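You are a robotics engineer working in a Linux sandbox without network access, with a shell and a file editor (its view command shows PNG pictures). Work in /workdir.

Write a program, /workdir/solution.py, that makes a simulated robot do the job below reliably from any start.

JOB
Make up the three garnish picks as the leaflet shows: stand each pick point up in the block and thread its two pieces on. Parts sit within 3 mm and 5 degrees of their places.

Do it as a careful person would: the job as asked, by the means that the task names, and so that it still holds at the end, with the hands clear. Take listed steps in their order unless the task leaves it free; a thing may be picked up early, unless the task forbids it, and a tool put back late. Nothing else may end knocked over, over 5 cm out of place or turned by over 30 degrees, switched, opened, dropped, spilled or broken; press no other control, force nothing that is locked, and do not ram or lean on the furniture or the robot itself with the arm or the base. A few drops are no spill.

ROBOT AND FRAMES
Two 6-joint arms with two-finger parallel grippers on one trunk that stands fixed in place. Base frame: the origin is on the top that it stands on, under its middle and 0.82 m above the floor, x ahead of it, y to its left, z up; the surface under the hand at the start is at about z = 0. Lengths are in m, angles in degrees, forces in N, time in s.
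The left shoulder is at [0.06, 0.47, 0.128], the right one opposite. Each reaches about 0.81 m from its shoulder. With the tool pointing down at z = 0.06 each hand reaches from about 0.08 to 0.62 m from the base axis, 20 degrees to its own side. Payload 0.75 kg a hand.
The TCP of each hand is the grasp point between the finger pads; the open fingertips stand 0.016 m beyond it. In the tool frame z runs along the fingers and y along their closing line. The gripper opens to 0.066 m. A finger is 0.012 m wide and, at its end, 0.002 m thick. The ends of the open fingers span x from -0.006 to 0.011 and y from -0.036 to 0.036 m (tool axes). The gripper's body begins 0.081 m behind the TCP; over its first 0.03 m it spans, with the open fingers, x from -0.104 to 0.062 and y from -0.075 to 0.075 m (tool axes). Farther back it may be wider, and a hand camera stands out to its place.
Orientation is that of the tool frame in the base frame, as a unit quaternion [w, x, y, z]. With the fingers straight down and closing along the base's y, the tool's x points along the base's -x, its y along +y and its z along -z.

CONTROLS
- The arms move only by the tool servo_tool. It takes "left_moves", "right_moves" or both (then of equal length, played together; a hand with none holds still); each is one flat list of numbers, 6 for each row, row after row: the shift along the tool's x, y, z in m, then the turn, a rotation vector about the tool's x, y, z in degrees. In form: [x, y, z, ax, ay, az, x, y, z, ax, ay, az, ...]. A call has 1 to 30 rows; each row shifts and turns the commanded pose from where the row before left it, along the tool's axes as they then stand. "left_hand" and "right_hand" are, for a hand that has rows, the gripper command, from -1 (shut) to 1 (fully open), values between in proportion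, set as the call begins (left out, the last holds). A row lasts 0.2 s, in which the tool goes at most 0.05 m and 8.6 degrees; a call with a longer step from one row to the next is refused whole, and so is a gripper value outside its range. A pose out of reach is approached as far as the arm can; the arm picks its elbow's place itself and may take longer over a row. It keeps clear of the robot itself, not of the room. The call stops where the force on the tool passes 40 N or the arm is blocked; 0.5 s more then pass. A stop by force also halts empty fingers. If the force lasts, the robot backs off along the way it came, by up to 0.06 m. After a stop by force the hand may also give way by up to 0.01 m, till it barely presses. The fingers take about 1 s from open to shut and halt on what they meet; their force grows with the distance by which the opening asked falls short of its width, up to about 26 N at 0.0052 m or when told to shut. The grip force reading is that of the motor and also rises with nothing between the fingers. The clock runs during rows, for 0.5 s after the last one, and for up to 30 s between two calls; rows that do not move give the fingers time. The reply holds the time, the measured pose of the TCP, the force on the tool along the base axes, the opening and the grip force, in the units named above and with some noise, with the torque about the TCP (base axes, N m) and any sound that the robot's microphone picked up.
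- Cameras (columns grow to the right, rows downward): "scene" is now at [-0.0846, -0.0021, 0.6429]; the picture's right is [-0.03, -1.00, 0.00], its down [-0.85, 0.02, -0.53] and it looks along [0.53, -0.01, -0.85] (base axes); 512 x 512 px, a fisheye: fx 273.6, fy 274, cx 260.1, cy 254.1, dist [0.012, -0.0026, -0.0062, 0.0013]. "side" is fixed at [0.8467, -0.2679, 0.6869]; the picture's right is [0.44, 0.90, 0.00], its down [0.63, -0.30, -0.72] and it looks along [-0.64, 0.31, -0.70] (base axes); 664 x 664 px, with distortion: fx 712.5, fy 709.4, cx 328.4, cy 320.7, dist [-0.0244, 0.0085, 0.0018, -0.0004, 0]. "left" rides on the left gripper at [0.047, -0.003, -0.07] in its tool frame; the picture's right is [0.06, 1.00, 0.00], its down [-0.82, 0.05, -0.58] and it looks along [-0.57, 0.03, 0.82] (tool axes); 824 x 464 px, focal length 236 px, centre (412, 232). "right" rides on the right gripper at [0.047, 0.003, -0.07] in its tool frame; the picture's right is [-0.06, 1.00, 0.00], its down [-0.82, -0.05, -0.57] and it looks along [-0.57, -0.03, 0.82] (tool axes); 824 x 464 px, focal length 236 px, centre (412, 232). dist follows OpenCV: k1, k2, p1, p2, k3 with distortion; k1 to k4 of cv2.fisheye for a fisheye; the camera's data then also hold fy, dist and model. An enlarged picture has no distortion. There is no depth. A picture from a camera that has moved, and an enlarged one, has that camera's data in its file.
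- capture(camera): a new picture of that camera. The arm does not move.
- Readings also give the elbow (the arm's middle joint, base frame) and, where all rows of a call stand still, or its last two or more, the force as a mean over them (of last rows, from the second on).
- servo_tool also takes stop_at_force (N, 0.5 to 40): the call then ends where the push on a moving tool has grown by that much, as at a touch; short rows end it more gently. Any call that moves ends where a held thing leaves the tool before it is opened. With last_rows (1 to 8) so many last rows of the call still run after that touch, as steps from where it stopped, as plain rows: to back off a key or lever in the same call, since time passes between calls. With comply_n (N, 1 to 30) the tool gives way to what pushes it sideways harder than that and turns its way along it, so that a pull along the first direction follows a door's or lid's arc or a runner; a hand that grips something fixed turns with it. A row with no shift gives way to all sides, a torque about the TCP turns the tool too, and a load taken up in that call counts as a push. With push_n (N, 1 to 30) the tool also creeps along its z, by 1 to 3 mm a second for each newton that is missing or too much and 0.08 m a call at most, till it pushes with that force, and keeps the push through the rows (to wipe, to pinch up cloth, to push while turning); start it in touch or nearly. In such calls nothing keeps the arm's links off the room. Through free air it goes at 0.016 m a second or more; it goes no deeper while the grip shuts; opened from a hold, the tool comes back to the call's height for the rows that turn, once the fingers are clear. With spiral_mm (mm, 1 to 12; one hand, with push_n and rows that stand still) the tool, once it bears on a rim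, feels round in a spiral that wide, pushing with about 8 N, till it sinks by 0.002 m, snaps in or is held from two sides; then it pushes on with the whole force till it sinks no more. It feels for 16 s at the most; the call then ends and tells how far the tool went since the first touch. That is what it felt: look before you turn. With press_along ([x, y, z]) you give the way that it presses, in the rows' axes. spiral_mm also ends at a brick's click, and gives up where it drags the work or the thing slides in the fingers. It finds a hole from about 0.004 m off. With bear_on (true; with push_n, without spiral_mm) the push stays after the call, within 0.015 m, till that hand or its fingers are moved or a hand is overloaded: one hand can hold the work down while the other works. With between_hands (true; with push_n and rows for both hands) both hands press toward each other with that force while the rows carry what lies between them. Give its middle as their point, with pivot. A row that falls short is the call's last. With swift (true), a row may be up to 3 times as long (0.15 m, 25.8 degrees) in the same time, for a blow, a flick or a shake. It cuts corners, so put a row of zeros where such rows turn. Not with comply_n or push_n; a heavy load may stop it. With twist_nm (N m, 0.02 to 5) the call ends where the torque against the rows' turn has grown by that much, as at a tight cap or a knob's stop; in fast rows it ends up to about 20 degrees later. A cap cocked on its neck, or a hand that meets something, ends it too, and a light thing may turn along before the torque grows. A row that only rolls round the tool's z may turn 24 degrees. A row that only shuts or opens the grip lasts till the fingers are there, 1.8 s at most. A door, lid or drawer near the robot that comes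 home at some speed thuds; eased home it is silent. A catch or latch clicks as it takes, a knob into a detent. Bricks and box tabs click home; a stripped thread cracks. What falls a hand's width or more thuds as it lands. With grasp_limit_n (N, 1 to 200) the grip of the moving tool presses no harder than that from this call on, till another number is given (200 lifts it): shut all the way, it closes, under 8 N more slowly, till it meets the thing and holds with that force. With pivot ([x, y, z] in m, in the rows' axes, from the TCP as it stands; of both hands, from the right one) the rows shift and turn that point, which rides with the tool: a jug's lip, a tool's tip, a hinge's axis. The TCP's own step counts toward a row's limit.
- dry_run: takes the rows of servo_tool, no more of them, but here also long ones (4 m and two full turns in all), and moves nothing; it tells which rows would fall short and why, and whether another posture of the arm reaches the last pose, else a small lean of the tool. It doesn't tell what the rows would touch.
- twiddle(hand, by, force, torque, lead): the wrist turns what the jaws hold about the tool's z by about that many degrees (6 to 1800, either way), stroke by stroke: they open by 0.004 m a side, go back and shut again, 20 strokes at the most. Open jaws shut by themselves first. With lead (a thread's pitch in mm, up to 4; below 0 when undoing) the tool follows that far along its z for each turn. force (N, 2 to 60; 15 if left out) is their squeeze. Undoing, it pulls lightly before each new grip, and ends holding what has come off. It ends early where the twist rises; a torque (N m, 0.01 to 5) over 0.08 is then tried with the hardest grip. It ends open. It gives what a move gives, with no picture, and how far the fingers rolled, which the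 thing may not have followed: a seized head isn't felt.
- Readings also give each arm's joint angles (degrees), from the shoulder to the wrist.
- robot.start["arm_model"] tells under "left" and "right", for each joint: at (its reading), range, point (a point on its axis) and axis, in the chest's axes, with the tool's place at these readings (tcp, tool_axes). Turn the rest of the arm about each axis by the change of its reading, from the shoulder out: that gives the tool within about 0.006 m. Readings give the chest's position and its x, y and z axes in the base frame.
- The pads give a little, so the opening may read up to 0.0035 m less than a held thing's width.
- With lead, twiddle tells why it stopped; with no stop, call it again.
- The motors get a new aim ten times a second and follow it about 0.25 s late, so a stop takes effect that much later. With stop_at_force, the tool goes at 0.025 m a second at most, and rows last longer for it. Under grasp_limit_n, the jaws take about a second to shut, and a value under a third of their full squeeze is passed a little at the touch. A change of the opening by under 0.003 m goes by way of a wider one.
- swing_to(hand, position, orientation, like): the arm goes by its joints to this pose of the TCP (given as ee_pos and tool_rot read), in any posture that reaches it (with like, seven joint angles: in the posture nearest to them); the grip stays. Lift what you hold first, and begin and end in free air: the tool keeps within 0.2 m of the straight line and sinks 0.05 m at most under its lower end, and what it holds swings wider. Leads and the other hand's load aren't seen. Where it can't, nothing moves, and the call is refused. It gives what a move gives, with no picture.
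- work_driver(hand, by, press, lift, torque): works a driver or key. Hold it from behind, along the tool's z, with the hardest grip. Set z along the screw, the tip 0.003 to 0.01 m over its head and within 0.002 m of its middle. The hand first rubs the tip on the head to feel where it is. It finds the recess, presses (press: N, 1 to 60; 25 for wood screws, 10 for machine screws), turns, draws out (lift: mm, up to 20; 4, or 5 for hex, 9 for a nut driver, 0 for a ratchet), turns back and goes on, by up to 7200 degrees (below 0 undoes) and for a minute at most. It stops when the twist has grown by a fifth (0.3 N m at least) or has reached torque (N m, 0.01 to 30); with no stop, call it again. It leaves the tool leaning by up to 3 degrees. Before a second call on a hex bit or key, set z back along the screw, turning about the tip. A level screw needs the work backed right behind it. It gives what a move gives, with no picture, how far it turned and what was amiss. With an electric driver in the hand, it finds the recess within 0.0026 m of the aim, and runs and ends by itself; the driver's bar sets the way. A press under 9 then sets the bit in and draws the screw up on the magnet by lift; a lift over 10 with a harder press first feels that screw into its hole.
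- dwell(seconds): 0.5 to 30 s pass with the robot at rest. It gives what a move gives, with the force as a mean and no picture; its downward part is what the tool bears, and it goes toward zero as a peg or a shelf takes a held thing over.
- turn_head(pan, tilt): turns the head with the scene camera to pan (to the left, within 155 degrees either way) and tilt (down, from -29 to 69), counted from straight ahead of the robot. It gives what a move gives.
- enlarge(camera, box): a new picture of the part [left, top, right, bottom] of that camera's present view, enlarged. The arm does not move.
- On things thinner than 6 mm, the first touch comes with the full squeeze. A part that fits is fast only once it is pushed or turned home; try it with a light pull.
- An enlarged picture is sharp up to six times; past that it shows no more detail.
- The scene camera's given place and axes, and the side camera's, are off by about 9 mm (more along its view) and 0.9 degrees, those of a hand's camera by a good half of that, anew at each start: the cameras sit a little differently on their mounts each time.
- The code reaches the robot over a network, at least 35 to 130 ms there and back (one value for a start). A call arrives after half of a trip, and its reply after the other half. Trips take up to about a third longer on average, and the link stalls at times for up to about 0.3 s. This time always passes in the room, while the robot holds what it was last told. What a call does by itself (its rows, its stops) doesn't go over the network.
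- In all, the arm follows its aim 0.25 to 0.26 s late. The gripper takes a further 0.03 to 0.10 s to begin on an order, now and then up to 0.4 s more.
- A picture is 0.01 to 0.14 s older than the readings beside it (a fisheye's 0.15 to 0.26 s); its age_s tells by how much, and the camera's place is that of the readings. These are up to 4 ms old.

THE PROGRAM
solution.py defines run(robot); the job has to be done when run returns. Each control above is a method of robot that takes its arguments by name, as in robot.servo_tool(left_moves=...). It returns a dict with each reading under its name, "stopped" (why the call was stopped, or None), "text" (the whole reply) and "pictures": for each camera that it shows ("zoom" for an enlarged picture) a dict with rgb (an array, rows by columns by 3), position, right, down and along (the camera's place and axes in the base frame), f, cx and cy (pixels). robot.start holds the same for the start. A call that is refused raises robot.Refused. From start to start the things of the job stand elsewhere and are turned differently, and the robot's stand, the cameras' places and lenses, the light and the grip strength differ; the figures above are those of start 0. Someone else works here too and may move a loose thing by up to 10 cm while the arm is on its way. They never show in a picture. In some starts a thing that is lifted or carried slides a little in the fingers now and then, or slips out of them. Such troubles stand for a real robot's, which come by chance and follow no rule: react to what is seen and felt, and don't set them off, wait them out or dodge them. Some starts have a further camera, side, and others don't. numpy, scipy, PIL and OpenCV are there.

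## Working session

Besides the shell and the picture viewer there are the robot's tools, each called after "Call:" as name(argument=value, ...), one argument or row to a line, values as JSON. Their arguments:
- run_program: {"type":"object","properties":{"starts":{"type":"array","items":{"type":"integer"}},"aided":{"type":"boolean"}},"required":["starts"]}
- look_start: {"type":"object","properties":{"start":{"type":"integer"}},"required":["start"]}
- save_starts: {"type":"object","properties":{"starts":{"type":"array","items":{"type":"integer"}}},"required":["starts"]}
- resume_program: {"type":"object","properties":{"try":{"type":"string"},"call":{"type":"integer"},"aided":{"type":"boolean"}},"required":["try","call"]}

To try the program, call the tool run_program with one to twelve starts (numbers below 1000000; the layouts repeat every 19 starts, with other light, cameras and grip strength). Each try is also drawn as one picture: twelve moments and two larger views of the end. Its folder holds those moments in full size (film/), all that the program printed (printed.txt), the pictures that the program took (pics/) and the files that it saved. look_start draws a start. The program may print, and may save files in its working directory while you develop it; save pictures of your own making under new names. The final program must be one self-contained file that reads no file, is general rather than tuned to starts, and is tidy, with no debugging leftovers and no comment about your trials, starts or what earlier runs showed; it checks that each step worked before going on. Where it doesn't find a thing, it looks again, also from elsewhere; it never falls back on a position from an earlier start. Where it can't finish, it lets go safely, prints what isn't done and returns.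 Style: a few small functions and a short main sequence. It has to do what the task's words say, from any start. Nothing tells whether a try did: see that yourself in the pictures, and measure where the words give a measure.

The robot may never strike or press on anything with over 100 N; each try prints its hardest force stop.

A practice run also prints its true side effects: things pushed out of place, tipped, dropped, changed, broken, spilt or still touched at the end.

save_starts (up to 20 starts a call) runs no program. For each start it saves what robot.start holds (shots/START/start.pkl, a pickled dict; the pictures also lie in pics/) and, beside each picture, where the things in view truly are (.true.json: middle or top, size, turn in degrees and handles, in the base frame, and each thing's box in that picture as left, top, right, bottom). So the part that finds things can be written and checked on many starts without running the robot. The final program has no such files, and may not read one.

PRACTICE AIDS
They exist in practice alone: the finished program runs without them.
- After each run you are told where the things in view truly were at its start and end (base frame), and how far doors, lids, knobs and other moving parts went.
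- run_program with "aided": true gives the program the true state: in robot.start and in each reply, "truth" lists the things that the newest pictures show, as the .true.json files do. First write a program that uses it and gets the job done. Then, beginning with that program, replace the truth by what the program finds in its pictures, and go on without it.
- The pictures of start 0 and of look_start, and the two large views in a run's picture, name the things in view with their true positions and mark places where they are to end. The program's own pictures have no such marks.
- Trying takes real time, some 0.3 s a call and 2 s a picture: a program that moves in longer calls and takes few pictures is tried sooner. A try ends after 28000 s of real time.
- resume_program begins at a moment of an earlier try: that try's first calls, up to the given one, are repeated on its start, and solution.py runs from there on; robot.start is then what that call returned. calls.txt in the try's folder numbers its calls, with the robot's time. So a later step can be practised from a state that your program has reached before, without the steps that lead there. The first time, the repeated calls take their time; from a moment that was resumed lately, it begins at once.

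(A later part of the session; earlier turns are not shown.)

```bash
cd /workdir && cat src/a_geo.py src/b_kin.py src/c_shape.py src/d_things.py
```

```text
from collections import Counter, namedtuple
from contextlib import suppress
from functools import cache
from itertools import chain, islice, permutations, product

import cv2
import numpy as np
from scipy.optimize import least_squares
from scipy.spatial.transform import Rotation

MM, DEG = 0.001, np.pi / 180
X, Y, Z = np.eye(3)


# ---- Geometry: poses are 4 x 4 matrices, and every helper also takes stacks of them ----

def norm(v):
    return np.sqrt(dot(v, v))


def dot(a, b):
    return np.einsum('...i,...i->...', a, b)


def unit(v):
    return v / (norm(v)[..., None] + 1e-12)


def shift(vector):
    vector = np.asarray(vector, float)
    pose = np.tile(np.eye(4), vector.shape[:-1] + (1, 1))
    pose[..., :3, 3] = vector
    return pose


def turn(axis, angle=1.0):
    vector = np.asarray(angle, float)[..., None] * axis
    pose = shift(0 * vector)
    pose[..., :3, :3] = Rotation.from_rotvec(vector.reshape(-1, 3)).as_matrix().reshape(vector.shape + (3,))
    return pose


def to_pose(step):
    return shift(step[..., :3]) @ turn(step[..., 3:])


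def to_step(pose):
    angles = Rotation.from_matrix(pose[..., :3, :3].reshape(-1, 3, 3)).as_rotvec()
    return np.concatenate([place(pose), angles.reshape(place(pose).shape)], -1)


def place(pose):
    return pose[..., :3, 3]


def axis(pose):
    return pose[..., :3, 2]


def apply(pose, points):
    return points @ np.swapaxes(pose[..., :3, :3], -1, -2) + pose[..., None, :3, 3]


def swing(a, b):
    """The shortest turn that takes direction a to direction b."""
    return turn(unit(np.cross(a, b)), angle(a, b))


def angle(a, b):
    return np.arctan2(norm(np.cross(a, b)), dot(a, b))


inv = np.linalg.inv


# ---- Kinematics of an arm, from its shoulder ----

UPPER_ARM, FOREARM, WRIST = np.array([0.05955, 0, 0.3]), 0.3, 0.1997
JOINT_RANGE = np.array([[-168, -98, 17, -165, 14, -168], [168, 66, 172, 165, 122, 168]]) * DEG
FRICTION = np.array([0.25, 0.55, 0.35, 0.1, 0.1, 0.2]) * DEG
WAKE = np.array([0, 0, 0, 0, 0, 2]) * DEG  # A roll that makes the motors heed a very small change of aim.
PARKED = np.array([0, -30, 100, 0, 110, 0]) * DEG


def forward(joints):
    a, b, c, d, e, f = np.moveaxis(joints, -1, 0)
    return (turn(Z, a) @ turn(Y, b) @ shift(UPPER_ARM) @ turn(Y, c) @ shift(FOREARM * Z)
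            @ turn(Z, d) @ turn(Y, e) @ turn(Z, f) @ shift(WRIST * Z))


def inverse(pose):
    x, y, z = np.moveaxis(place(pose) - WRIST * axis(pose), -1, 0)
    span, upper, kink = np.sqrt(x * x + y * y + z * z), norm(UPPER_ARM), angle(UPPER_ARM, Z)
    rise = np.arccos(np.clip((upper ** 2 + span ** 2 - FOREARM ** 2) / (2 * upper * span), -1, 1))
    bend = np.arccos(np.clip((span ** 2 - upper ** 2 - FOREARM ** 2) / (2 * upper * FOREARM), -1, 1))
    a, b, c = np.arctan2(y, x), np.arctan2(np.hypot(x, y), z) - rise - kink, bend + kink
    rest = turn(Y, -b - c) @ turn(Z, -a) @ pose
    return np.stack([a, b, c, np.arctan2(rest[..., 1, 2], rest[..., 0, 2]), angle(axis(rest), Z),
                     np.arctan2(rest[..., 2, 1], -rest[..., 2, 0])], -1)


# ---- Shapes: what the things look like, as edges in their own frame and a colour ----

def crease(start, end, face, other_face, count, rounding=0.0):
    """Rows of point, tangent, the two faces that meet there and the rounding of the edge."""
    start, end = np.array(start, float), np.array(end, float)
    return [np.r_[start + t * (end - start), (end - start) / count, face, other_face, r]
            for t, r in zip((np.arange(count) + 1) / (count + 1), np.broadcast_to(rounding, count))]


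def polygon(corners, count, face=Z):
    return [row for a, b in zip(corners, np.roll(corners, -1, 0)) for row in crease(a, b, face, face, count)]


def rectangle(middle, half_x, half_y):
    return np.array(middle) + np.array([[1, 1, 0], [-1, 1, 0], [-1, -1, 0], [1, -1, 0]]) * [half_x, half_y, 0]


def circle(count):
    return turn(Z, np.arange(count) * 2 * np.pi / count)[:, :3, 0]


def box(half_x, half_y, height, rounding, count):
    rows, corners = [], rectangle(rounding * Z, half_x - rounding, half_y - rounding)
    for a, b in zip(corners, np.roll(corners, -1, 0)):
        wall, up = np.cross(unit(b - a), Z), (height - 2 * rounding) * Z
        rows += crease(a, b, wall, -Z, count, rounding) + crease(b + up, a + up, wall, Z, count, rounding)
        rows += crease(b, b + up, wall, unit(b - a), round(height / 3), rounding)
    return rows


def rim(radius, height, face, count, slope=None):
    """A round edge on a flat face: of a hole, or, given the slope of the wall, of a solid."""
    way = 2 * np.pi * radius / count * (-1 if slope is None else 1)
    return [np.r_[radius * out + height * face, way * np.cross(face, out), face,
                  0.9 * face if slope is None else unit(out + slope * face), 0] for out in circle(count)]


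class Shape:
    """Edges come in mm. Colour is a range of log green, log red/green and log blue/green."""

    inset = 0.4 * MM, 1.5 * MM

    def __init__(self, name, creases, colour, contrast=0.15, inner=1.0):
        rows = np.array(creases)
        self.name, self.colour, self.contrast, self.inner = name, np.array(colour, np.float32).T, contrast, inner
        self.points, self.tangents, self.rounding = rows[:, :3] * MM, rows[:, 3:6] * MM, rows[:, 12] * MM
        self.faces = rows[:, 6:9], rows[:, 9:12]

    def likeness(self, rgb):
        colours = np.log(rgb) @ np.float32([[0, 1, 0], [1, -1, -1], [0, 0, 1]])
        outside = (colours - np.clip(colours, *self.colour)) / np.float32([0.3, 0.08, 0.08])
        return np.exp(-dot(outside, outside))

    def outline(self, eyes):
        """For each eye: edge points, their outward normals, seen lengths, and which lie inside the silhouette."""
        sight = unit(eyes[:, None] - self.points)
        front, other = (dot(sight, face) > 0 for face in self.faces)
        across = np.cross(self.tangents, sight) * np.where(front, 1, -1)[..., None]
        inner = front & other & (dot(*self.faces) < 0.99)
        bulge = unit(np.where(inner[..., None], sum(self.faces), across)) * self.rounding[:, None]
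        return self.points + bulge, unit(across), norm(across) * np.where(inner, self.inner, front | other), inner


class Piece(Shape):
    """A barrel with two flat ends and a hole along z."""

    inset = 2 * MM, 2 * MM

    def __init__(self, name, radius, half, colour, contrast, end=6.3, hole=4):
        tall = half / np.sqrt(1 - (end / radius) ** 2)
        slope = half / end * (radius / tall) ** 2
        ends = [row for up in (Z, -Z) for row in rim(end, half, up, 20, slope) + rim(hole, half, up, 16)]
        super().__init__(name, ends, colour, contrast)
        self.radius, self.half, self.radii = radius * MM, half * MM, np.array([radius, radius, tall]) * MM

    def outline(self, eyes):
        far = norm(eyes / self.radii)[:, None, None]
        ball = apply(swing(Z, eyes / self.radii), circle(40) * np.sqrt(np.abs(1 - far ** -2)) + Z / far)
        points = ball * self.radii
        lengths = norm(points - np.roll(points, 1, 1)) * (np.abs(points[..., 2]) < self.half)
        wall = points, unit(ball / self.radii), lengths, lengths < 0
        return [np.concatenate(pair, 1) for pair in zip(super().outline(eyes), wall)]


def block_edges():
    rows = []
    for x, y, _ in SOCKETS / MM:
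        rows += polygon(rectangle([x, y, 0], 9.4, 9.4), 6) + polygon(rectangle([x, y, 0], 6.4, 6.4)[::-1], 4)
        rows += polygon(rectangle([x, -25, 0.35], 31, 8), 7)
    return rows


def shaft_edges(start):
    rows, tip = [], PICK_LENGTH / MM * Z
    for side in (X, -X):
        rows += crease(start * Z, tip - 9 * Z, side, -side, 20, 1.4)
        rows += 2 * crease(tip - 9 * Z, tip, side, -side, 5, np.linspace(1.25, 0.45, 5))
        rows += 2 * crease(tip - side, tip + side, np.cross(Z, side), np.cross(Z, side), 1)
    return rows


def finger_corners(corners, opening):
    """The given corners of one finger (mm), for both fingers in the tool frame."""
    return [(corners * MM + opening / 2 * Y) * [1, side, 1] for side in (1, -1)]


def fingers(opening):
    left, right = finger_corners(FINGER[:5], opening)
    rows = [row for line in (left[::-1] / MM, right / MM) for a, b in zip(line, line[1:])
            for row in crease(a, b, -Z, -Z, min(12, int(2 * norm(b - a))))]
    return Shape('fingers', rows, [(2, 4.4), (-0.15, 0.12), (-0.12, 0.12)])


SOCKETS = np.array([[-70, 8, 0], [0, 8, 0], [70, 8, 0]]) * MM
SOCKET_DEPTH, BLOCK_HEIGHT, BOARD_HEIGHT, HANDLE, PICK_LENGTH = np.array([16, 36, 10, 26, 104]) * MM
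FINGER = np.array([[-27.2, 7.05, -53.3], [-2.2, 0, 15.7], [7.7, 0, 15.7], [7.7, 1.37, 15.7], [17.1, 22.9, -31.8],
                   [18.7, 5.7, -38.3], [-27, 30, -53]])
KNUCKLE = np.array([[x, y, z] for x, z in ((19, -37), (26, -45), (27, -58), (15, -78), (-30, -78), (-28, -56))
                    for y in (6.8, 45)])

BLOCK = Shape('block', block_edges(), [(4.6, 6), (-0.05, 0.3), (-1.2, -0.14)])
BOARD = Shape('board', box(250, 95, 10, 1, 16), [(3.5, 6), (-1.5, -0.22), (-0.1, 0.25)], inner=0)
BAMBOO = [(3.4, 6), (-0.12, 0.28), (-0.6, -0.16)]
PICK = Shape('pick', box(5.9, 5.9, HANDLE / MM, 1, 5) + shaft_edges(HANDLE / MM), BAMBOO, 0.08, inner=0.3)
POINT = Shape("pick's point", shaft_edges(62), BAMBOO, 0.08)
GREEN = Piece('green olive', 10.2, 13.1, [(2, 6), (-0.25, 0.03), (-3, -0.35)], 0.12)
BLACK = Piece('black olive', 9.8, 12, [(2, 4.5), (0.06, 0.35), (0, 0.15)], 0.12)
CHERRY = Piece('cherry', 11, 10, [(2, 6), (0.5, 3), (-0.1, 0.35)], 0.12)
ONION = Piece('onion', 10.5, 9.75, [(4.4, 6), (-0.02, 0.09), (-0.35, -0.16)], 0.06)
LEAFLET = Shape('leaflet', [row for x in (-138, 0, 138) for row in polygon(rectangle([x, 0, 0], 60, 23), 12)],
                [(2, 5), (0.08, 0.5), (-0.3, -0.03)])
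GLASS = Shape('glass', polygon(41 * circle(48), 1) + polygon(39 * circle(48)[::-1], 1),
              [(2, 4.9), (-0.1, 0.1), (-0.1, 0.1)])
```

```bash
cd /workdir && cat src/e_fit.py src/f_spot.py src/g_arm.py
```

```text
# ---- Vision ----

class View:
    """A picture freed of its tint, with the pose of its camera."""

    def __init__(self, picture, pose, cast):
        rgb = cv2.GaussianBlur((picture['rgb'] / cast).astype(np.float32), (0, 0), 0.7) + 10
        self.image = np.dstack([rgb, np.ones_like(rgb[..., 0])])
        self.pose, self.focal, self.centre = pose, picture['f'], np.array([picture['cx'], picture['cy']]) - 0.5

    def project(self, points, pose=np.eye(4)):
        local = apply(inv(self.pose) @ pose, points)
        return local[..., :2] / np.maximum(local[..., 2:], MM) * self.focal + self.centre

    def sample(self, pixels):
        """The colours at these pixels, and whether each is in sight."""
        grid = pixels.reshape(len(pixels), -1, 2).astype(np.float32)
        values = cv2.remap(self.image, grid, None, cv2.INTER_LINEAR, borderValue=(250, 250, 250, 0))
        values = values.reshape(pixels.shape[:-1] + (4,))
        return values[..., :3], values[..., 3] > 0.99

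    def hide(self, corners, pose):
        """Rules out what lies behind a convex body."""
        mask = np.ones(self.image.shape[:2], np.uint8)
        cv2.fillConvexPoly(mask, cv2.convexHull(self.project(corners, pose).round().astype(np.int32)), 0)
        self.image[..., 3] *= mask


def find_edges(shape, poses, view, reach):
    """Searches across the outline. Gives how each point moves with the pose, its offset to the
    likeliest edge, that edge's strength, the length it stands for, and the search step."""
    points, normals, lengths, inner = shape.outline(place(inv(poses) @ view.pose))
    pixels = view.project(points, poses)
    way = (view.project(points + 0.1 * MM * normals, poses) - pixels) / (0.1 * MM)
    step = np.maximum(reach / 5, np.maximum(0.8 / (norm(way) + 1), 0.15 * MM))
    line = np.float32(pixels[:, :, None] + (way * step[..., None])[:, :, None] * np.arange(-7, 8)[:, None])
    colours, seen = view.sample(line)
    jump = norm(colours[:, :, 2:] - colours[:, :, :-2])
    before, here, after = jump[..., :-2], jump[..., 1:-1], jump[..., 2:]
    contrast = norm(np.log(colours[:, :, 3:-1] / colours[:, :, 1:-3])) ** 2
    inset = np.float32(way * (2 * step).clip(*shape.inset)[..., None])[:, :, None]
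    inside, outside = (shape.likeness(view.sample(line[:, :, 2:-2] + side * inset)[0]) for side in (-1, 1))
    strength = (0.25 + 0.75 * inside) * np.where(inner[..., None], 0.8, 1 - 0.5 * outside)
    strength *= contrast / (contrast + shape.contrast ** 2)
    strength *= (here >= before) & (here >= after) & seen[..., :-4] & seen[..., 4:]
    where = np.arange(-5, 6) + np.clip((after - before) / (np.abs(4 * here - 2 * (before + after)) + 1e-6), -0.5, 0.5)
    best = np.argmax(strength / (1 + (where / 5) ** 2), -1)[..., None]
    where, strength = (np.take_along_axis(values, best, -1)[..., 0] for values in (where, strength))
    slopes = np.concatenate([normals, np.cross(points, normals)], -1)
    return slopes, where * step, strength, lengths * seen[..., 5:10].all(-1), step


def fit(shape, views, guesses, reach, spread):
    """Pulls each guessed pose onto the edges in the views, from up to `reach` away; `spread` is how far the
    first guess may be off in its six freedoms. Gives the best pose and the share of its outline that was found."""
    poses, home, stiffness = guesses, inv(guesses[0]), np.diag(spread ** -2 + doubt(20, 15) ** -2)
    reach = reach * 0.5 ** (np.arange(len(poses)) % 3)[:, None]
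    views = [view for view in views if view.sample(view.project(shape.points, poses[:1]))[1].any()] or views[:1]
    for stage, span in enumerate(np.r_[1, 0.75 ** np.arange(8), 0, 0]):
        found = zip(*(find_edges(shape, poses, view, span * reach) for view in views))
        slopes, offsets, strength, lengths, steps = (np.concatenate(part, 1) for part in found)
        pull, misses = to_step(home @ poses) / spread ** 2, offsets
        trust = strength * np.sqrt(lengths / MM) / (steps ** 2 + (0.4 * MM) ** 2)
        for width in (6, 2.5, 1.2):
            weighted = np.swapaxes(slopes * (trust / (1 + (misses / steps / width) ** 2) ** 2)[..., None], 1, 2)
            change = np.linalg.solve(weighted @ slopes + stiffness, weighted @ offsets[..., None] - pull[..., None])
            misses = offsets - (slopes @ change)[..., 0]
        poses = poses @ to_pose(change[..., 0])
        support = (lengths * strength / (1 + (misses / steps) ** 4)).sum(1)
        share = support / (0.8 * lengths.sum(1) + 0.2 * lengths.sum(1).max() + 5 * MM)
        score = share - 0.02 * np.log1p(norm(to_step(home @ poses) / spread) ** 2)
        keep = np.argsort(-score)[:max(6, len(poses) // (2 if stage > 1 else 1))]
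        poses, reach, share = poses[keep], reach[keep], share[keep]
    return poses[0], share[0]


def scatter(pose, spread, count):
    steps = np.random.default_rng(0).normal(size=(count, 6)) * spread
    steps[0] = 0
    return pose @ to_pose(steps)


def doubt(mm, degrees):
    return np.r_[np.ones(3) * mm * MM, np.ones(3) * degrees * DEG]


def camera_pose(picture):
    pose = shift(picture['position'])
    pose[:3, :3] = Rotation.from_matrix(np.array([picture[k] for k in ('right', 'down', 'along')]).T).as_matrix()
    return pose


def colour_cast(picture):
    """The camera's tint, taken from the white counter."""
    pixels = picture['rgb'][::3, ::3].reshape(-1, 3).astype(float)
    pixels = pixels[pixels.max(1) < 248]
    pixels = pixels[pixels.min(1) >= np.percentile(pixels.min(1), 80)]
    return np.median(pixels / pixels[:, 1:2], 0)


def all_axes(count=120):
    """Turns that spread z evenly over the upper half of the sphere."""
    index = np.arange(count)
    return turn(Z, index * 137.5 * DEG) @ turn(Y, np.arccos(1 - index / (count - 1)))


CELL = 2 * MM
COUNTER = np.stack(np.meshgrid(np.arange(0, 0.74, CELL), np.arange(-0.8, 0.55, CELL), 0, indexing='ij'), -1)[:, :, 0]
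LYING = turn(Y, 90 * DEG) @ shift(-PICK_LENGTH / 2 * Z)
# Height at which a thing is sought, how far inside and outside its outline to probe (mm), turns tried, least match.
SEARCH = {BOARD: (5, 8, 8, 90, 0.3), BLOCK: (42, 1.5, 3, 90, 0.15), LEAFLET: (40, 8, 8, 90, 0.25),
          GLASS: (92, 1, 4, 1, 0.22), PICK: (14, 1.5, 4, 90, 0.25),
          **dict.fromkeys([GREEN, BLACK, CHERRY, ONION], (17, 5, 7, 1, 0.35))}


def spot(shape, views):
    """Matches the shape's outline on a plan of the counter. Yields rough poses, the best first."""
    height, inside, outside = np.array(SEARCH[shape][:3]) * MM
    turns, least = SEARCH[shape][3:]
    posture = LYING if shape is PICK else np.eye(4)
    samples = [view.sample(view.project(COUNTER + height * Z)) for view in views]
    plan = sum(shape.likeness(colours) * seen for colours, seen in samples) / np.maximum(sum(s[1] for s in samples), 1)
    plan = cv2.GaussianBlur(plan.astype(np.float32), (0, 0), 0.7)
    points, normals, lengths, inner = (part[0] for part in shape.outline(apply(inv(posture), 100 * Z[None])))
    probes = np.r_[points - inside * normals, points + outside * normals]
    weights = np.r_[lengths * ~inner, -lengths * ~inner] / (lengths * ~inner).sum()
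    poses = turn(Z, np.arange(turns) * 2 * np.pi / turns) @ posture
    best, which = np.zeros_like(plan), np.zeros(plan.shape, int)
    for index, cells in enumerate(np.round(apply(poses, probes)[..., :2] / CELL).astype(int)):
        kernel = np.zeros(2 * np.abs(cells).max(0) + 1, np.float32)
        np.add.at(kernel, tuple((cells + np.abs(cells).max(0)).T), weights)
        match = cv2.filter2D(plan, -1, kernel, borderType=cv2.BORDER_REPLICATE)
        which[match > best], best = index, np.maximum(best, match)
    while best.max() > least:
        cell = np.unravel_index(best.argmax(), best.shape)
        yield shift(COUNTER[cell] + height * Z) @ poses[which[cell]]
        cv2.circle(best, (int(cell[1]), int(cell[0])), 8, 0, -1)


# ---- The arms ----

class Setback(Exception):
    """A step did not work and has to be tried afresh."""


def snap(robot, camera, box=None):
    if box is None:
        return robot.capture(camera=camera)['pictures'][camera]
    return robot.enlarge(camera=camera, box=box)['pictures']['zoom']


def box_around(pixels, picture, most):
    """The part of a picture that holds these pixels, to be enlarged `most` times at most."""
    size = np.array(picture['rgb'].shape[1::-1])
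    low, high = np.clip(pixels.min(0), 0, size), np.clip(pixels.max(0), 0, size)
    half = size / 2 * np.clip(((high - low) / size).max(), 1 / most, 1)
    middle = np.clip((low + high) / 2, half, size - half)
    return np.r_[middle - half, middle + half].round().astype(int).tolist()


class Arm:
    """One arm with its camera. Poses are true ones: the errors of the readings are measured and taken out."""

    def __init__(self, robot, side):
        self.robot, self.side, self.lens = robot, side, robot.start['pictures'][side]
        self.base = self.shoulder = shift([0.06, 0.47 if side == 'left' else -0.47, 0.128])
        self.offsets, self.cast, self.load = np.zeros(6), np.ones(3), None
        self.read(robot.start)
        self.mount = self.listed_mount = inv(self.pose) @ camera_pose(self.lens)
        self.lags = []
        self.set_aim(self.joints)

    def read(self, reply):
        listed = shift(reply[self.side + '_ee_pos'])
        listed[:3, :3] = Rotation.from_quat(np.roll(reply[self.side + '_tool_rot'], -1)).as_matrix()
        self.joints, self.opening = inverse(inv(self.shoulder) @ listed), reply[self.side + '_grip_width']

    @property
    def pose(self):
        return self.pose_at(self.joints)

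    def pose_at(self, joints):
        return self.base @ forward(joints + self.offsets)

    def joints_for(self, pose):
        return inverse(inv(self.base) @ pose) - self.offsets

    def leeway(self, pose):
        """How far the joints stay from their ends at this pose; below zero it is out of reach."""
        joints = self.joints_for(pose)
        return np.minimum(joints - JOINT_RANGE[0], JOINT_RANGE[1] - joints).min(-1)

    def send(self, aims, **options):
        """Leads the motors' aim through these joint angles, one row each."""
        for first in range(0, len(aims), 30):
            part = np.vstack([self.aim, aims[first:first + 30]])
            rows = to_step(inv(forward(part[:-1])) @ forward(part[1:])) / np.repeat([1, DEG], 3)
            reply = self.robot.servo_tool(**{self.side + '_moves': rows.ravel().tolist()}, **options)
            self.read(reply)
            self.aim = self.joints if reply['stopped'] else part[-1]
            if reply['stopped']:
                raise Setback(f"the {self.side} arm was stopped: {reply['stopped']}")

    def set_aim(self, aim):
        """Gives the motors their aim outright; rows can only shift it."""
        pose = self.shoulder @ forward(aim)
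        self.read(self.robot.swing_to(hand=self.side, position=place(pose).tolist(),
                                      orientation=np.roll(Rotation.from_matrix(pose[:3, :3]).as_quat(), 1).tolist()))
        self.aim = aim

    def loads(self, joints, way):
        """For each joint: one, the lever of the hand's weight, and the way it turns."""
        heights = (forward(joints + np.vstack([np.zeros(6), 1e-4 * np.eye(6)])) @ shift(-0.12 * Z))[:, 2, 3]
        return np.c_[np.ones(6), (heights[1:] - heights[0]) / 1e-4 / 0.2, way * np.ones(6)]

    def lag(self, joints, way):
        """How far the joints rest behind their aim from sag and friction, learnt from the moves so far."""
        matrix, vector = np.tile(np.diag([0.02, 0.02, 1]), (6, 1, 1)), np.outer(FRICTION, Z)
        for age, (loads, lag, valid) in enumerate(reversed(self.lags)):
            weighted = loads * (valid * 0.95 ** age)[:, None]
            matrix, vector = matrix + weighted[..., None] * loads[:, None], vector + weighted * lag[:, None]
        return dot(np.linalg.solve(matrix, vector[..., None])[..., 0], self.loads(joints, way))

    def follow(self, path, pace=1.0):
        """Runs along a finely divided path of joint angles through free air."""
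        steps = to_step(inv(forward(path[:-1])) @ forward(path[1:]))
        effort = np.max([norm(steps[:, :3]) / 0.03, norm(steps[:, 3:]) / (6 * DEG),
                         np.abs(np.diff(path, axis=0)).max(1) / (7 * DEG)], 0) / pace + 1e-9
        marks = np.linspace(0, 1, int(1.25 * effort.sum()) + 3)
        marks = (marks - 0.04 * np.sin(2 * np.pi * marks)) * effort.sum()
        rows = np.array([np.interp(marks, np.r_[0, effort.cumsum()], joint) for joint in path.T]).T
        last = rows[-1] - rows[max(0, len(rows) - 5)]
        way = np.tanh(last / (0.15 * DEG))
        blend = np.minimum(np.arange(len(rows)) / 2, 1)[:, None]
        aims = rows + (1 - blend) * (self.aim - rows[0]) + blend * self.lag(rows[-1], way)
        self.send(np.vstack([aims[1:], aims[-1] + WAKE, [aims[-1]] * 5]))
        self.lags.append((self.loads(rows[-1], way), self.aim - self.joints, np.abs(last) > 1.5 * DEG))

    def swing_to(self, joints):
        self.follow(np.linspace(self.joints, joints, 40))

    def glide(self, pose, pace=0.4):
        """Goes straight to a pose."""
        step = to_step(inv(self.pose) @ pose)
        self.follow(self.joints_for(self.pose @ to_pose(np.linspace(0 * step, step, 20))), pace)

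    def settle(self, pose, within, point=0 * Z):
        """Nudges the joints through their friction until a point of the tool is that close to its place."""
        goal, trim, before = self.joints_for(pose), 0, 0
        for attempt in range(12):
            if norm(place((self.pose - pose) @ shift(point))) < within * (1 + attempt / 10):
                return
            way = np.tanh((goal - self.joints) / (0.04 * DEG))
            trim, before = np.where(way * before > 0, trim + 0.8 * (goal - self.joints), 0), way
            aim = goal + self.lag(goal, 0.85 * way) + trim.clip(-DEG, DEG)
            self.send([aim + WAKE] + [aim] * 5)
        raise Setback(f'the {self.side} hand does not come to its place')

    def open_to(self, width, **options):
        self.send([self.aim] * 7, **{self.side + '_hand': float(np.clip(width / 0.033 - 1, -1, 1))}, **options)

    def look(self, points=None, most=4):
        """A view from the hand, enlarged around the given points, with the fingers ruled out."""
        box = None
        if points is not None:
            box = box_around(View(self.lens, self.pose @ self.mount, self.cast).project(points), self.lens, most)
        picture = snap(self.robot, self.side, box)
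        self.joints = inverse(inv(self.shoulder) @ camera_pose(picture) @ inv(self.listed_mount))
        view = View(picture, self.pose @ self.mount, self.cast)
        for corners in finger_corners(FINGER, self.opening - 0.6 * MM) + finger_corners(KNUCKLE, self.opening):
            view.hide(corners, self.pose)
        return view

    def find_mount(self):
        """Measures the camera's tint, and where it sits on the hand from how it sees the fingers."""
        picture = snap(self.robot, self.side)
        self.cast = colour_cast(picture)
        pose, share = fit(fingers(self.opening), [View(picture, self.listed_mount, self.cast)],
                          scatter(np.eye(4), doubt(6, 0), 100), 5 * MM, doubt(10, 0.3))
        if share < 0.45:
            raise Setback(f'the {self.side} camera does not make out its fingers')
        self.mount = inv(pose) @ self.listed_mount

    def calibrate(self, sightings, block, mount):
        """Fits the base, the joints' zeros and the camera's mount to sightings of the block. Gives their misfits."""
        joints, seen = map(np.array, zip(*sightings))
        scale = np.r_[doubt(8, 0.8), np.ones(6) * 2 * DEG, doubt(1, 0.2)]

        def misfit(values):
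            base, self.offsets, camera = (values * scale).reshape(3, 6)
            self.base, self.mount = self.shoulder @ to_pose(base), mount @ to_pose(camera)
            errors = to_step(inv(block) @ self.pose_at(joints) @ self.mount @ seen) / doubt(0.3, 0.2)
            return np.r_[errors.ravel(), values]
        return norm(misfit(least_squares(misfit, np.zeros(18), loss='soft_l1').x)[:-18].reshape(-1, 6))
```

```bash
cd /workdir && cat src/h_table.py src/i_plan.py
```

```text
# ---- What stands where ----

RECIPE = [[PICK, GREEN, BLACK], [PICK, CHERRY, CHERRY], [PICK, ONION, GREEN]]
DRINKS = ['Martini', 'Manhattan', 'Gibson']
CUBE = np.array([[x, y, z] for x in (-1, 1) for y in (-1, 1) for z in (-1, 1)])
BLOCK_TOP, ROUGH = CUBE * [0.11, 0.045, 0], doubt(3, 200)
Thing = namedtuple('Thing', 'shape pose')
Solid = namedtuple('Solid', 'pose half rounding')


def solid(pose, centre, half, rounding=0):
    return Solid(pose @ shift(np.array(centre) * MM), np.array(half) * MM, rounding * MM)


def solids_of(thing):
    if thing.shape is PICK:
        return [solid(thing.pose, 13 * Z, [5, 5, 12], 1), solid(thing.pose, 65 * Z, 40 * Z, 1.5)]
    return [Solid(thing.pose, max(thing.shape.half - thing.shape.radius, 0) * Z, thing.shape.radius + 0.5 * MM)]


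def distance(body, points):
    beyond = np.abs((points - place(body.pose)) @ body.pose[:3, :3]) - body.half
    return norm(np.maximum(beyond, 0)) + np.minimum(beyond.max(-1), 0) - body.rounding


def surroundings(thing, margin):
    """Corners of the room that a thing takes up, with a margin."""
    return np.vstack([apply(part.pose, CUBE * (part.half + part.rounding + margin)) for part in solids_of(thing)])


def middle(thing):
    return place(solids_of(thing)[0].pose)


def width(thing, direction=Y):
    shape = thing.shape
    return 12 * MM if shape is PICK else 2 * np.interp(dot(axis(thing.pose), direction) ** 2, [0, 1], [shape.radius, shape.half])


def sight(look, thing, spread, least=0.3):
    """Takes a close look at a thing that should be about here. Gives the thing as seen, and the view."""
    spread = np.minimum(spread, doubt(3, 2)) if thing.shape is PICK else spread
    guesses = scatter(thing.pose, np.minimum(1.5 * spread, doubt(2, 8)), 60)
    if spread[3] > np.pi:
        guesses[12:] = shift(place(guesses[12:])) @ all_axes(48)
    view = look(surroundings(thing, 12 * MM))
    pose, share = fit(thing.shape, [view], guesses, 3 * MM, spread)
    if share < least:
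        raise Setback(f'the {thing.shape.name} is not where it should be')
    return Thing(thing.shape, pose), view


def heading(direction):
    return np.arctan2(direction[1], direction[0])


def seat(socket, level):
    """Where a part belongs, in the block's frame."""
    halves = [piece.half for piece in RECIPE[socket][1:level + 1]]
    return shift(SOCKETS[socket] + ((HANDLE + 2 * sum(halves) - halves[-1] if level else 0) - SOCKET_DEPTH) * Z)


class Table:
    """The things on the counter as the head camera sees them."""

    def __init__(self, robot):
        robot.turn_head(pan=-10, tilt=60)
        robot.dwell(seconds=1)
        self.robot, self.lens = robot, snap(robot, 'scene')
        self.eye, self.cast = camera_pose(self.lens), colour_cast(self.lens)
        self.known, self.loose, self.done = {}, [], [0, 0, 0]
        board = self.find(BOARD, self.overview())
        level = shift(place(self.eye)) @ swing(axis(board), Z) @ shift(-place(self.eye))
        self.eye, self.known = shift(-place(level @ board) * Z) @ level @ self.eye, {}

    @property
    def block(self):
        return self.known[BLOCK]

    def look(self, points, most=6):
        local = apply(inv(self.eye), points)
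        pixels = unit(local[:, :2]) * angle(local, Z)[:, None] * self.lens['f'] + [self.lens['cx'], self.lens['cy']]
        return View(snap(self.robot, 'scene', box_around(pixels, self.lens, most)), self.eye, self.cast)

    def overview(self):
        return [self.look(np.array([[x, y, 0]]), 3.6) for x in (0.19, 0.4) for y in (-0.44, -0.12, 0.18)]

    def find(self, shape, views):
        """The pose of the board or the block: where it was, or else wherever it shows."""
        for guess in chain([self.known[shape]] if shape in self.known else [], islice(spot(shape, views), 3)):
            guesses = scatter(guess, doubt([3, 3, 7], 1), 48)
            pose, share = fit(shape, views, guesses, (SEARCH[shape][1] + 3) * MM, doubt(20, 5))
            if share > 0.5:
                return pose
        raise Setback(f'the {shape.name} is not to be seen')

    def survey(self):
        """Finds the board, the block, what stands about and the parts that are still loose."""
        views = self.overview()
        self.known[BOARD] = self.find(BOARD, views)
        self.known[BLOCK] = self.find(BLOCK, views)
        self.known[BLOCK] = self.find(BLOCK, [self.look(apply(self.block, BLOCK_TOP))])
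        for shape in (LEAFLET, GLASS):
            poses = (pose for pose in spot(shape, views) if distance(self.fixtures()[2], apply(pose, shape.points)).min() > 0)
            self.known.update((shape, pose) for pose in islice(poses, 1))
        before, self.loose = self.loose, []
        self.seek(views, self.look, before)

    def seek(self, views, look, before=()):
        """Adds the missing parts that show in these views, each new one after a closer look."""
        for shape in self.missing():
            for guess in islice(spot(shape, views), 25):
                thing = self.rested(Thing(shape, guess), views[0])
                same = [old for old in before if old.shape is shape and norm(middle(old) - middle(thing)) < 5 * MM]
                if shape in self.missing() and self.room(middle(thing)) > 2 * MM:
                    with suppress(Setback):
                        thing = same[0] if same else self.rested(*sight(look, thing, ROUGH, 0.4))
                        self.loose += [thing] * int(self.room(middle(thing)) > 2 * MM)

    def missing(self):
        wanted = Counter(shape for row, done in zip(RECIPE, self.done) for shape in row[done:])
        return wanted - Counter(thing.shape for thing in self.loose)

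    def all_of(self, shape):
        return [thing for thing in self.loose if thing.shape is shape]

    def parts_for(self, socket):
        return self.all_of(RECIPE[socket][self.done[socket]])

    def forget(self, thing):
        self.loose = [other for other in self.loose if other is not thing]

    def room(self, points):
        return np.min([distance(body, points) for body in self.obstacles()], 0)

    def rested(self, thing, view):
        """The thing moved along the line of sight until it lies on the block, the board or the counter."""
        ray, rise = middle(thing) - place(view.pose), width(thing, Z) / 2
        for top, half in ((self.block, [0.11, 0.04]), (self.known[BOARD] @ shift(BOARD_HEIGHT * Z), [0.25, 0.095]),
                          (np.eye(4), np.inf)):
            way = ray * (rise - dot(middle(thing) - place(top), axis(top))) / dot(ray, axis(top))
            if (np.abs((middle(thing) + way - place(top)) @ top[:3, :2]) < half).all():
                return Thing(thing.shape, shift(way) @ thing.pose)

    def placed(self):
        return [Thing(RECIPE[socket][level], self.block @ seat(socket, level))
                for socket in range(3) for level in range(self.done[socket])]

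    def fixtures(self):
        world = np.eye(4)
        bodies = [solid(world, -500 * Z, [2000, 2000, 500]), solid(self.known[BOARD], 5 * Z, [250, 95, 5]),
                  solid(self.block, -18 * Z, [108, 38, 18]), solid(world, 300 * Z, 300 * Z, 45),
                  solid(world, [60, 470, 0], 100 * Z, 70), solid(world, [60, -470, 0], 100 * Z, 70)]
        if LEAFLET in self.known:
            sheet = self.known[LEAFLET] @ turn(Z, np.pi * (self.known[LEAFLET][0, 1] < 0))
            bodies.append(solid(sheet @ turn(X, 55 * DEG), [0, 110, -150], [220, 175, 150]))
        if GLASS in self.known:
            bodies.append(solid(self.known[GLASS], -50 * Z, [20, 20, 30], 25))
        return bodies

    def obstacles(self, but=None):
        things = [thing for thing in self.loose + self.placed() if thing is not but]
        return self.fixtures() + [part for thing in things for part in solids_of(thing)]


# ---- Planning ----

# The hand as balls (x, y, z and radius in mm, tool frame): one finger from its pad outward, and the rest.
FINGER_BALLS = np.array([[-1, 1, 14.5, 1.3], [6.5, 1, 14.5, 1.3], [-3, 2.8, 8, 2.3], [7, 2.8, 8, 2.3], [-4, 5, 0, 4],
                         [7, 5, 0, 4], [-6, 8, -12, 6.5], [7, 8, -12, 6.5], [-9, 12.5, -28, 9.5], [8, 12.5, -28, 9.5],
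                         [-13, 21, -50, 15], [13, 21, -50, 15], [-13, 23, -70, 16], [13, 23, -70, 16]])
BODY_BALLS = np.array([[x, y, -94, 15] for x in (-12, 12) for y in (-62, -38, -13, 13, 38, 62)]
                      + [[x, y, z, r] for x, z, r in ((-92, -108, 15), (-98, -125, 18), (-65, -125, 22)) for y in (-16, 16)]
                      + [[50, 0, -73, 14], [35, 0, -85, 13], [0, 0, -130, 40], [0, 0, -165, 40], [0, 0, -200, 40]])
FINGERTIP, PAD = np.array([[2.75, 0, 15.7], [2.5, 0, 9.5]]) * MM
PICK_GRIP, GAPE, HOVER, DOABLE = 21 * MM, 10 * MM, 45 * MM * Z, 1.0
SPINS = turn(Z, np.arange(0, 360, 15) * DEG)
EITHER_END_UP = np.concatenate([SPINS, SPINS @ turn(X, np.pi)])
Goal = namedtuple('Goal', 'poses rise')  # The poses in which a part may be let go, and the way up from them.
Move = namedtuple('Move', 'cost arm thing grasp goal')


def hand_at(point, azimuth, tilt, held=PAD):
    """A tool pose with `held` at the point and the fingers leaning toward the azimuth."""
    return shift(point) @ turn(Z, azimuth) @ turn(Y, np.pi - tilt) @ shift(-held)


def crowding(poses, opening, obstacles, room=4 * MM, load=None):
    """A cost for each tool pose: none with room to spare, one where the hand touches something."""
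    sides = [np.c_[side, FINGER_BALLS[:, 3] * MM] for side in finger_corners(FINGER_BALLS[:, :3], opening)]
    carried = [np.pad(surroundings(load, 0), ((0, 0), (0, 1)))] if load else []
    balls = np.vstack([BODY_BALLS * MM] + sides + carried)
    centres = apply(poses, balls[:, :3])
    gaps = [((distance(body, centres) - balls[:, 3]) / (room + 0.7 * balls[:, 3])).min(-1) for body in obstacles]
    return (np.maximum(1 - np.array(gaps), 0) ** 3).sum(0)


def awkwardness(arm, poses, rise, opening, obstacles):
    """A cost for coming down by `rise` to each tool pose."""
    way = shift(np.linspace(0, 1, 5)[:, None, None] ** 2 * rise) @ poses
    leeway = arm.leeway(way).min(0)
    cost = np.where(leeway > 0, np.maximum(1 - leeway / (20 * DEG), 0) ** 2, 50 - leeway)
    cost[leeway > 0] += crowding(way[:, leeway > 0], opening, obstacles).max(0)
    return cost


def grasps(thing):
    """The tool poses that take hold of a thing across its axis or by its flat ends, grouped by their tilt."""
    turns = np.arange(0, 360, 15) * DEG
    endwise = np.abs(np.sin(turns)) * norm(axis(thing.pose)[:2])
    if thing.shape is PICK:
        point, held, turns = place(thing.pose @ shift(PICK_GRIP * Z)) + 0.5 * MM * Z, FINGERTIP, turns[::12]
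    else:
        point, held, turns = place(thing.pose), PAD, turns[(endwise < 0.24) | (endwise > 0.98)]
    return [hand_at(point, heading(axis(thing.pose)) + turns, tilt * DEG, held) for tilt in range(-50, 51, 10)]


def best_goal(arm, load, goal, obstacles):
    """The least cost of bringing a load (a thing in the tool frame) to the goal, and the tool's pose there."""
    poses = goal.poses @ inv(load.pose)
    poses = poses[np.argsort(poses[:, 2, 2])][:max(1, (poses[:, 2, 2] < -0.3).sum())]
    costs = awkwardness(arm, poses, goal.rise, width(load) + GAPE, obstacles)
    costs += 0.6 * (poses[:, 2, 0] + 0.4) ** 2 + 50 * (poses[:, 2, 2] > -0.3)
    return costs.min(), poses[costs.argmin()]


def best_move(arms, thing, goal, obstacles):
    """The arm and grasp that best bring a thing to the goal."""
    best = Move(np.inf, arms[0], thing, None, goal)
    for arm, poses in product(arms, grasps(thing)):
        costs = awkwardness(arm, poses, HOVER, width(thing) + GAPE, obstacles)
        costs += 0.02 * norm(arm.joints_for(poses)[:, [3, 5]])
        for index in np.argsort(costs)[:3]:
            if costs[index] < min(best.cost, 50):
                onward = best_goal(arm, Thing(thing.shape, inv(poses[index]) @ thing.pose), goal, obstacles)[0]
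                best = min(best, Move(costs[index] + onward, arm, thing, poses[index], goal), key=cost_of)
    return best


def cost_of(move):
    return move.cost


def goal_at(pick, socket, level):
    """The goal of a part, given the pose of the pick in its socket."""
    if level == 0:
        return Goal(pick @ shift(4 * MM * Z) @ SPINS[::6], 0.09 * axis(pick))
    release = inv(seat(socket, 0)) @ seat(socket, level) @ shift(12 * MM * Z)
    return Goal(pick @ release @ EITHER_END_UP, (PICK_LENGTH + 32 * MM - release[2, 3]) * axis(pick))


def move_to(arms, table, socket, things, standing=()):
    """The best move of one of these things to a socket, with picks taken to stand in further sockets."""
    goal = goal_at(table.block @ seat(socket, 0), socket, table.done[socket])
    more = [part for other in standing for part in solids_of(Thing(PICK, table.block @ seat(other, 0)))]
    return min((best_move(arms, thing, goal, table.obstacles(but=thing) + more) for thing in things), key=cost_of)


def next_move(arms, table):
    """The next socket and its move: picks first, then lower pieces, then upper, and no pick barring a later one."""
    due = [socket for socket in range(3) if table.done[socket] == min(table.done)]
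    if min(table.done) > 0:
        moves = {socket: move_to(arms, table, socket, table.parts_for(socket)) for socket in due}
        return min(moves.items(), key=lambda item: item[1].cost)
    options = [[pick] for pick in table.all_of(PICK)] + [[Thing(PICK, pose) for pose in rests(table, PICK)[:12:3]]]
    move = cache(lambda socket, option, standing: move_to(arms, table, socket, options[option], standing))

    def total(plan):
        return sum(min(move(socket, pick, plan[0][:index]).cost, move(socket, -1, plan[0][:index]).cost + DOABLE)
                   for index, (socket, pick) in enumerate(zip(*plan)))
    sockets, picks = min(product(permutations(due), permutations(range(len(options) - 1))), key=total)
    return sockets[0], move(sockets[0], picks[0], ())


def rests(table, shape):
    """Poses in which a part can be laid down in the open, those with the most room first."""
    spots = COUNTER[70:215:10, 280:520:10].reshape(-1, 3)
    edge = distance(solid(table.known[BOARD], 0 * Z, [250, 95, 500]), spots)
    spots = spots + np.outer(edge < 0, BOARD_HEIGHT * Z)
    room = np.min([distance(body, spots) for body in table.obstacles()[2:]] + [2 * np.abs(edge)], 0)
    spots = spots[np.argsort(0.1 * norm(spots - [0.3, 0, 0]) - np.minimum(room, 0.1))[:40:5]]
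    if shape is PICK:
        return (shift(spots[:, None] + 6 * MM * Z) @ SPINS[::2] @ LYING).reshape(-1, 4, 4)
    lying = shift(spots[:, None] + shape.radius * Z) @ SPINS[:12:3] @ turn(Y, np.pi / 2)
    return np.concatenate([shift(spots + shape.half * Z), lying.reshape(-1, 4, 4)])


def relay(arms, table, socket, move):
    """For a move that cannot well be done: a move to a resting place from which it can."""
    if move.cost > DOABLE:
        shape, obstacles = move.thing.shape, table.obstacles(but=move.thing)
        poses = rests(table, shape)
        costs = np.array([best_move(arms, Thing(shape, pose), move.goal, obstacles).cost for pose in poses])
        poses = poses[costs < costs.min() + 0.2][:, None] @ (SPINS[::6] if shape is PICK else EITHER_END_UP)
        detour = best_move(arms, move.thing, Goal(poses.reshape(-1, 4, 4), HOVER), obstacles)
        return detour if detour.cost + costs.min() + 0.3 < move.cost else None


def outlooks(arm, table, point):
    """Joint angles from which the hand's camera has a clear view of a point, the steepest first."""
    azimuth, tilt, lean, away = np.array(list(product(range(0, 360, 20), (-30, 0, 20, 40), (-25, 0, 25), (0.11, 0.19)))).T
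    poses = hand_at(point, azimuth * DEG, tilt * DEG, 0 * Z) @ turn(X, lean * DEG) @ shift(-0.01 * X - away[:, None] * Z)
    poses = poses[arm.leeway(poses) > 3 * DEG]
    poses = poses[crowding(poses, arm.opening, table.obstacles(), 50 * MM) < 0.01]
    return arm.joints_for(poses[np.argsort(poses[:, 2, 2] + 0.02 * np.abs(arm.joints_for(poses)[:, 5]))])
```

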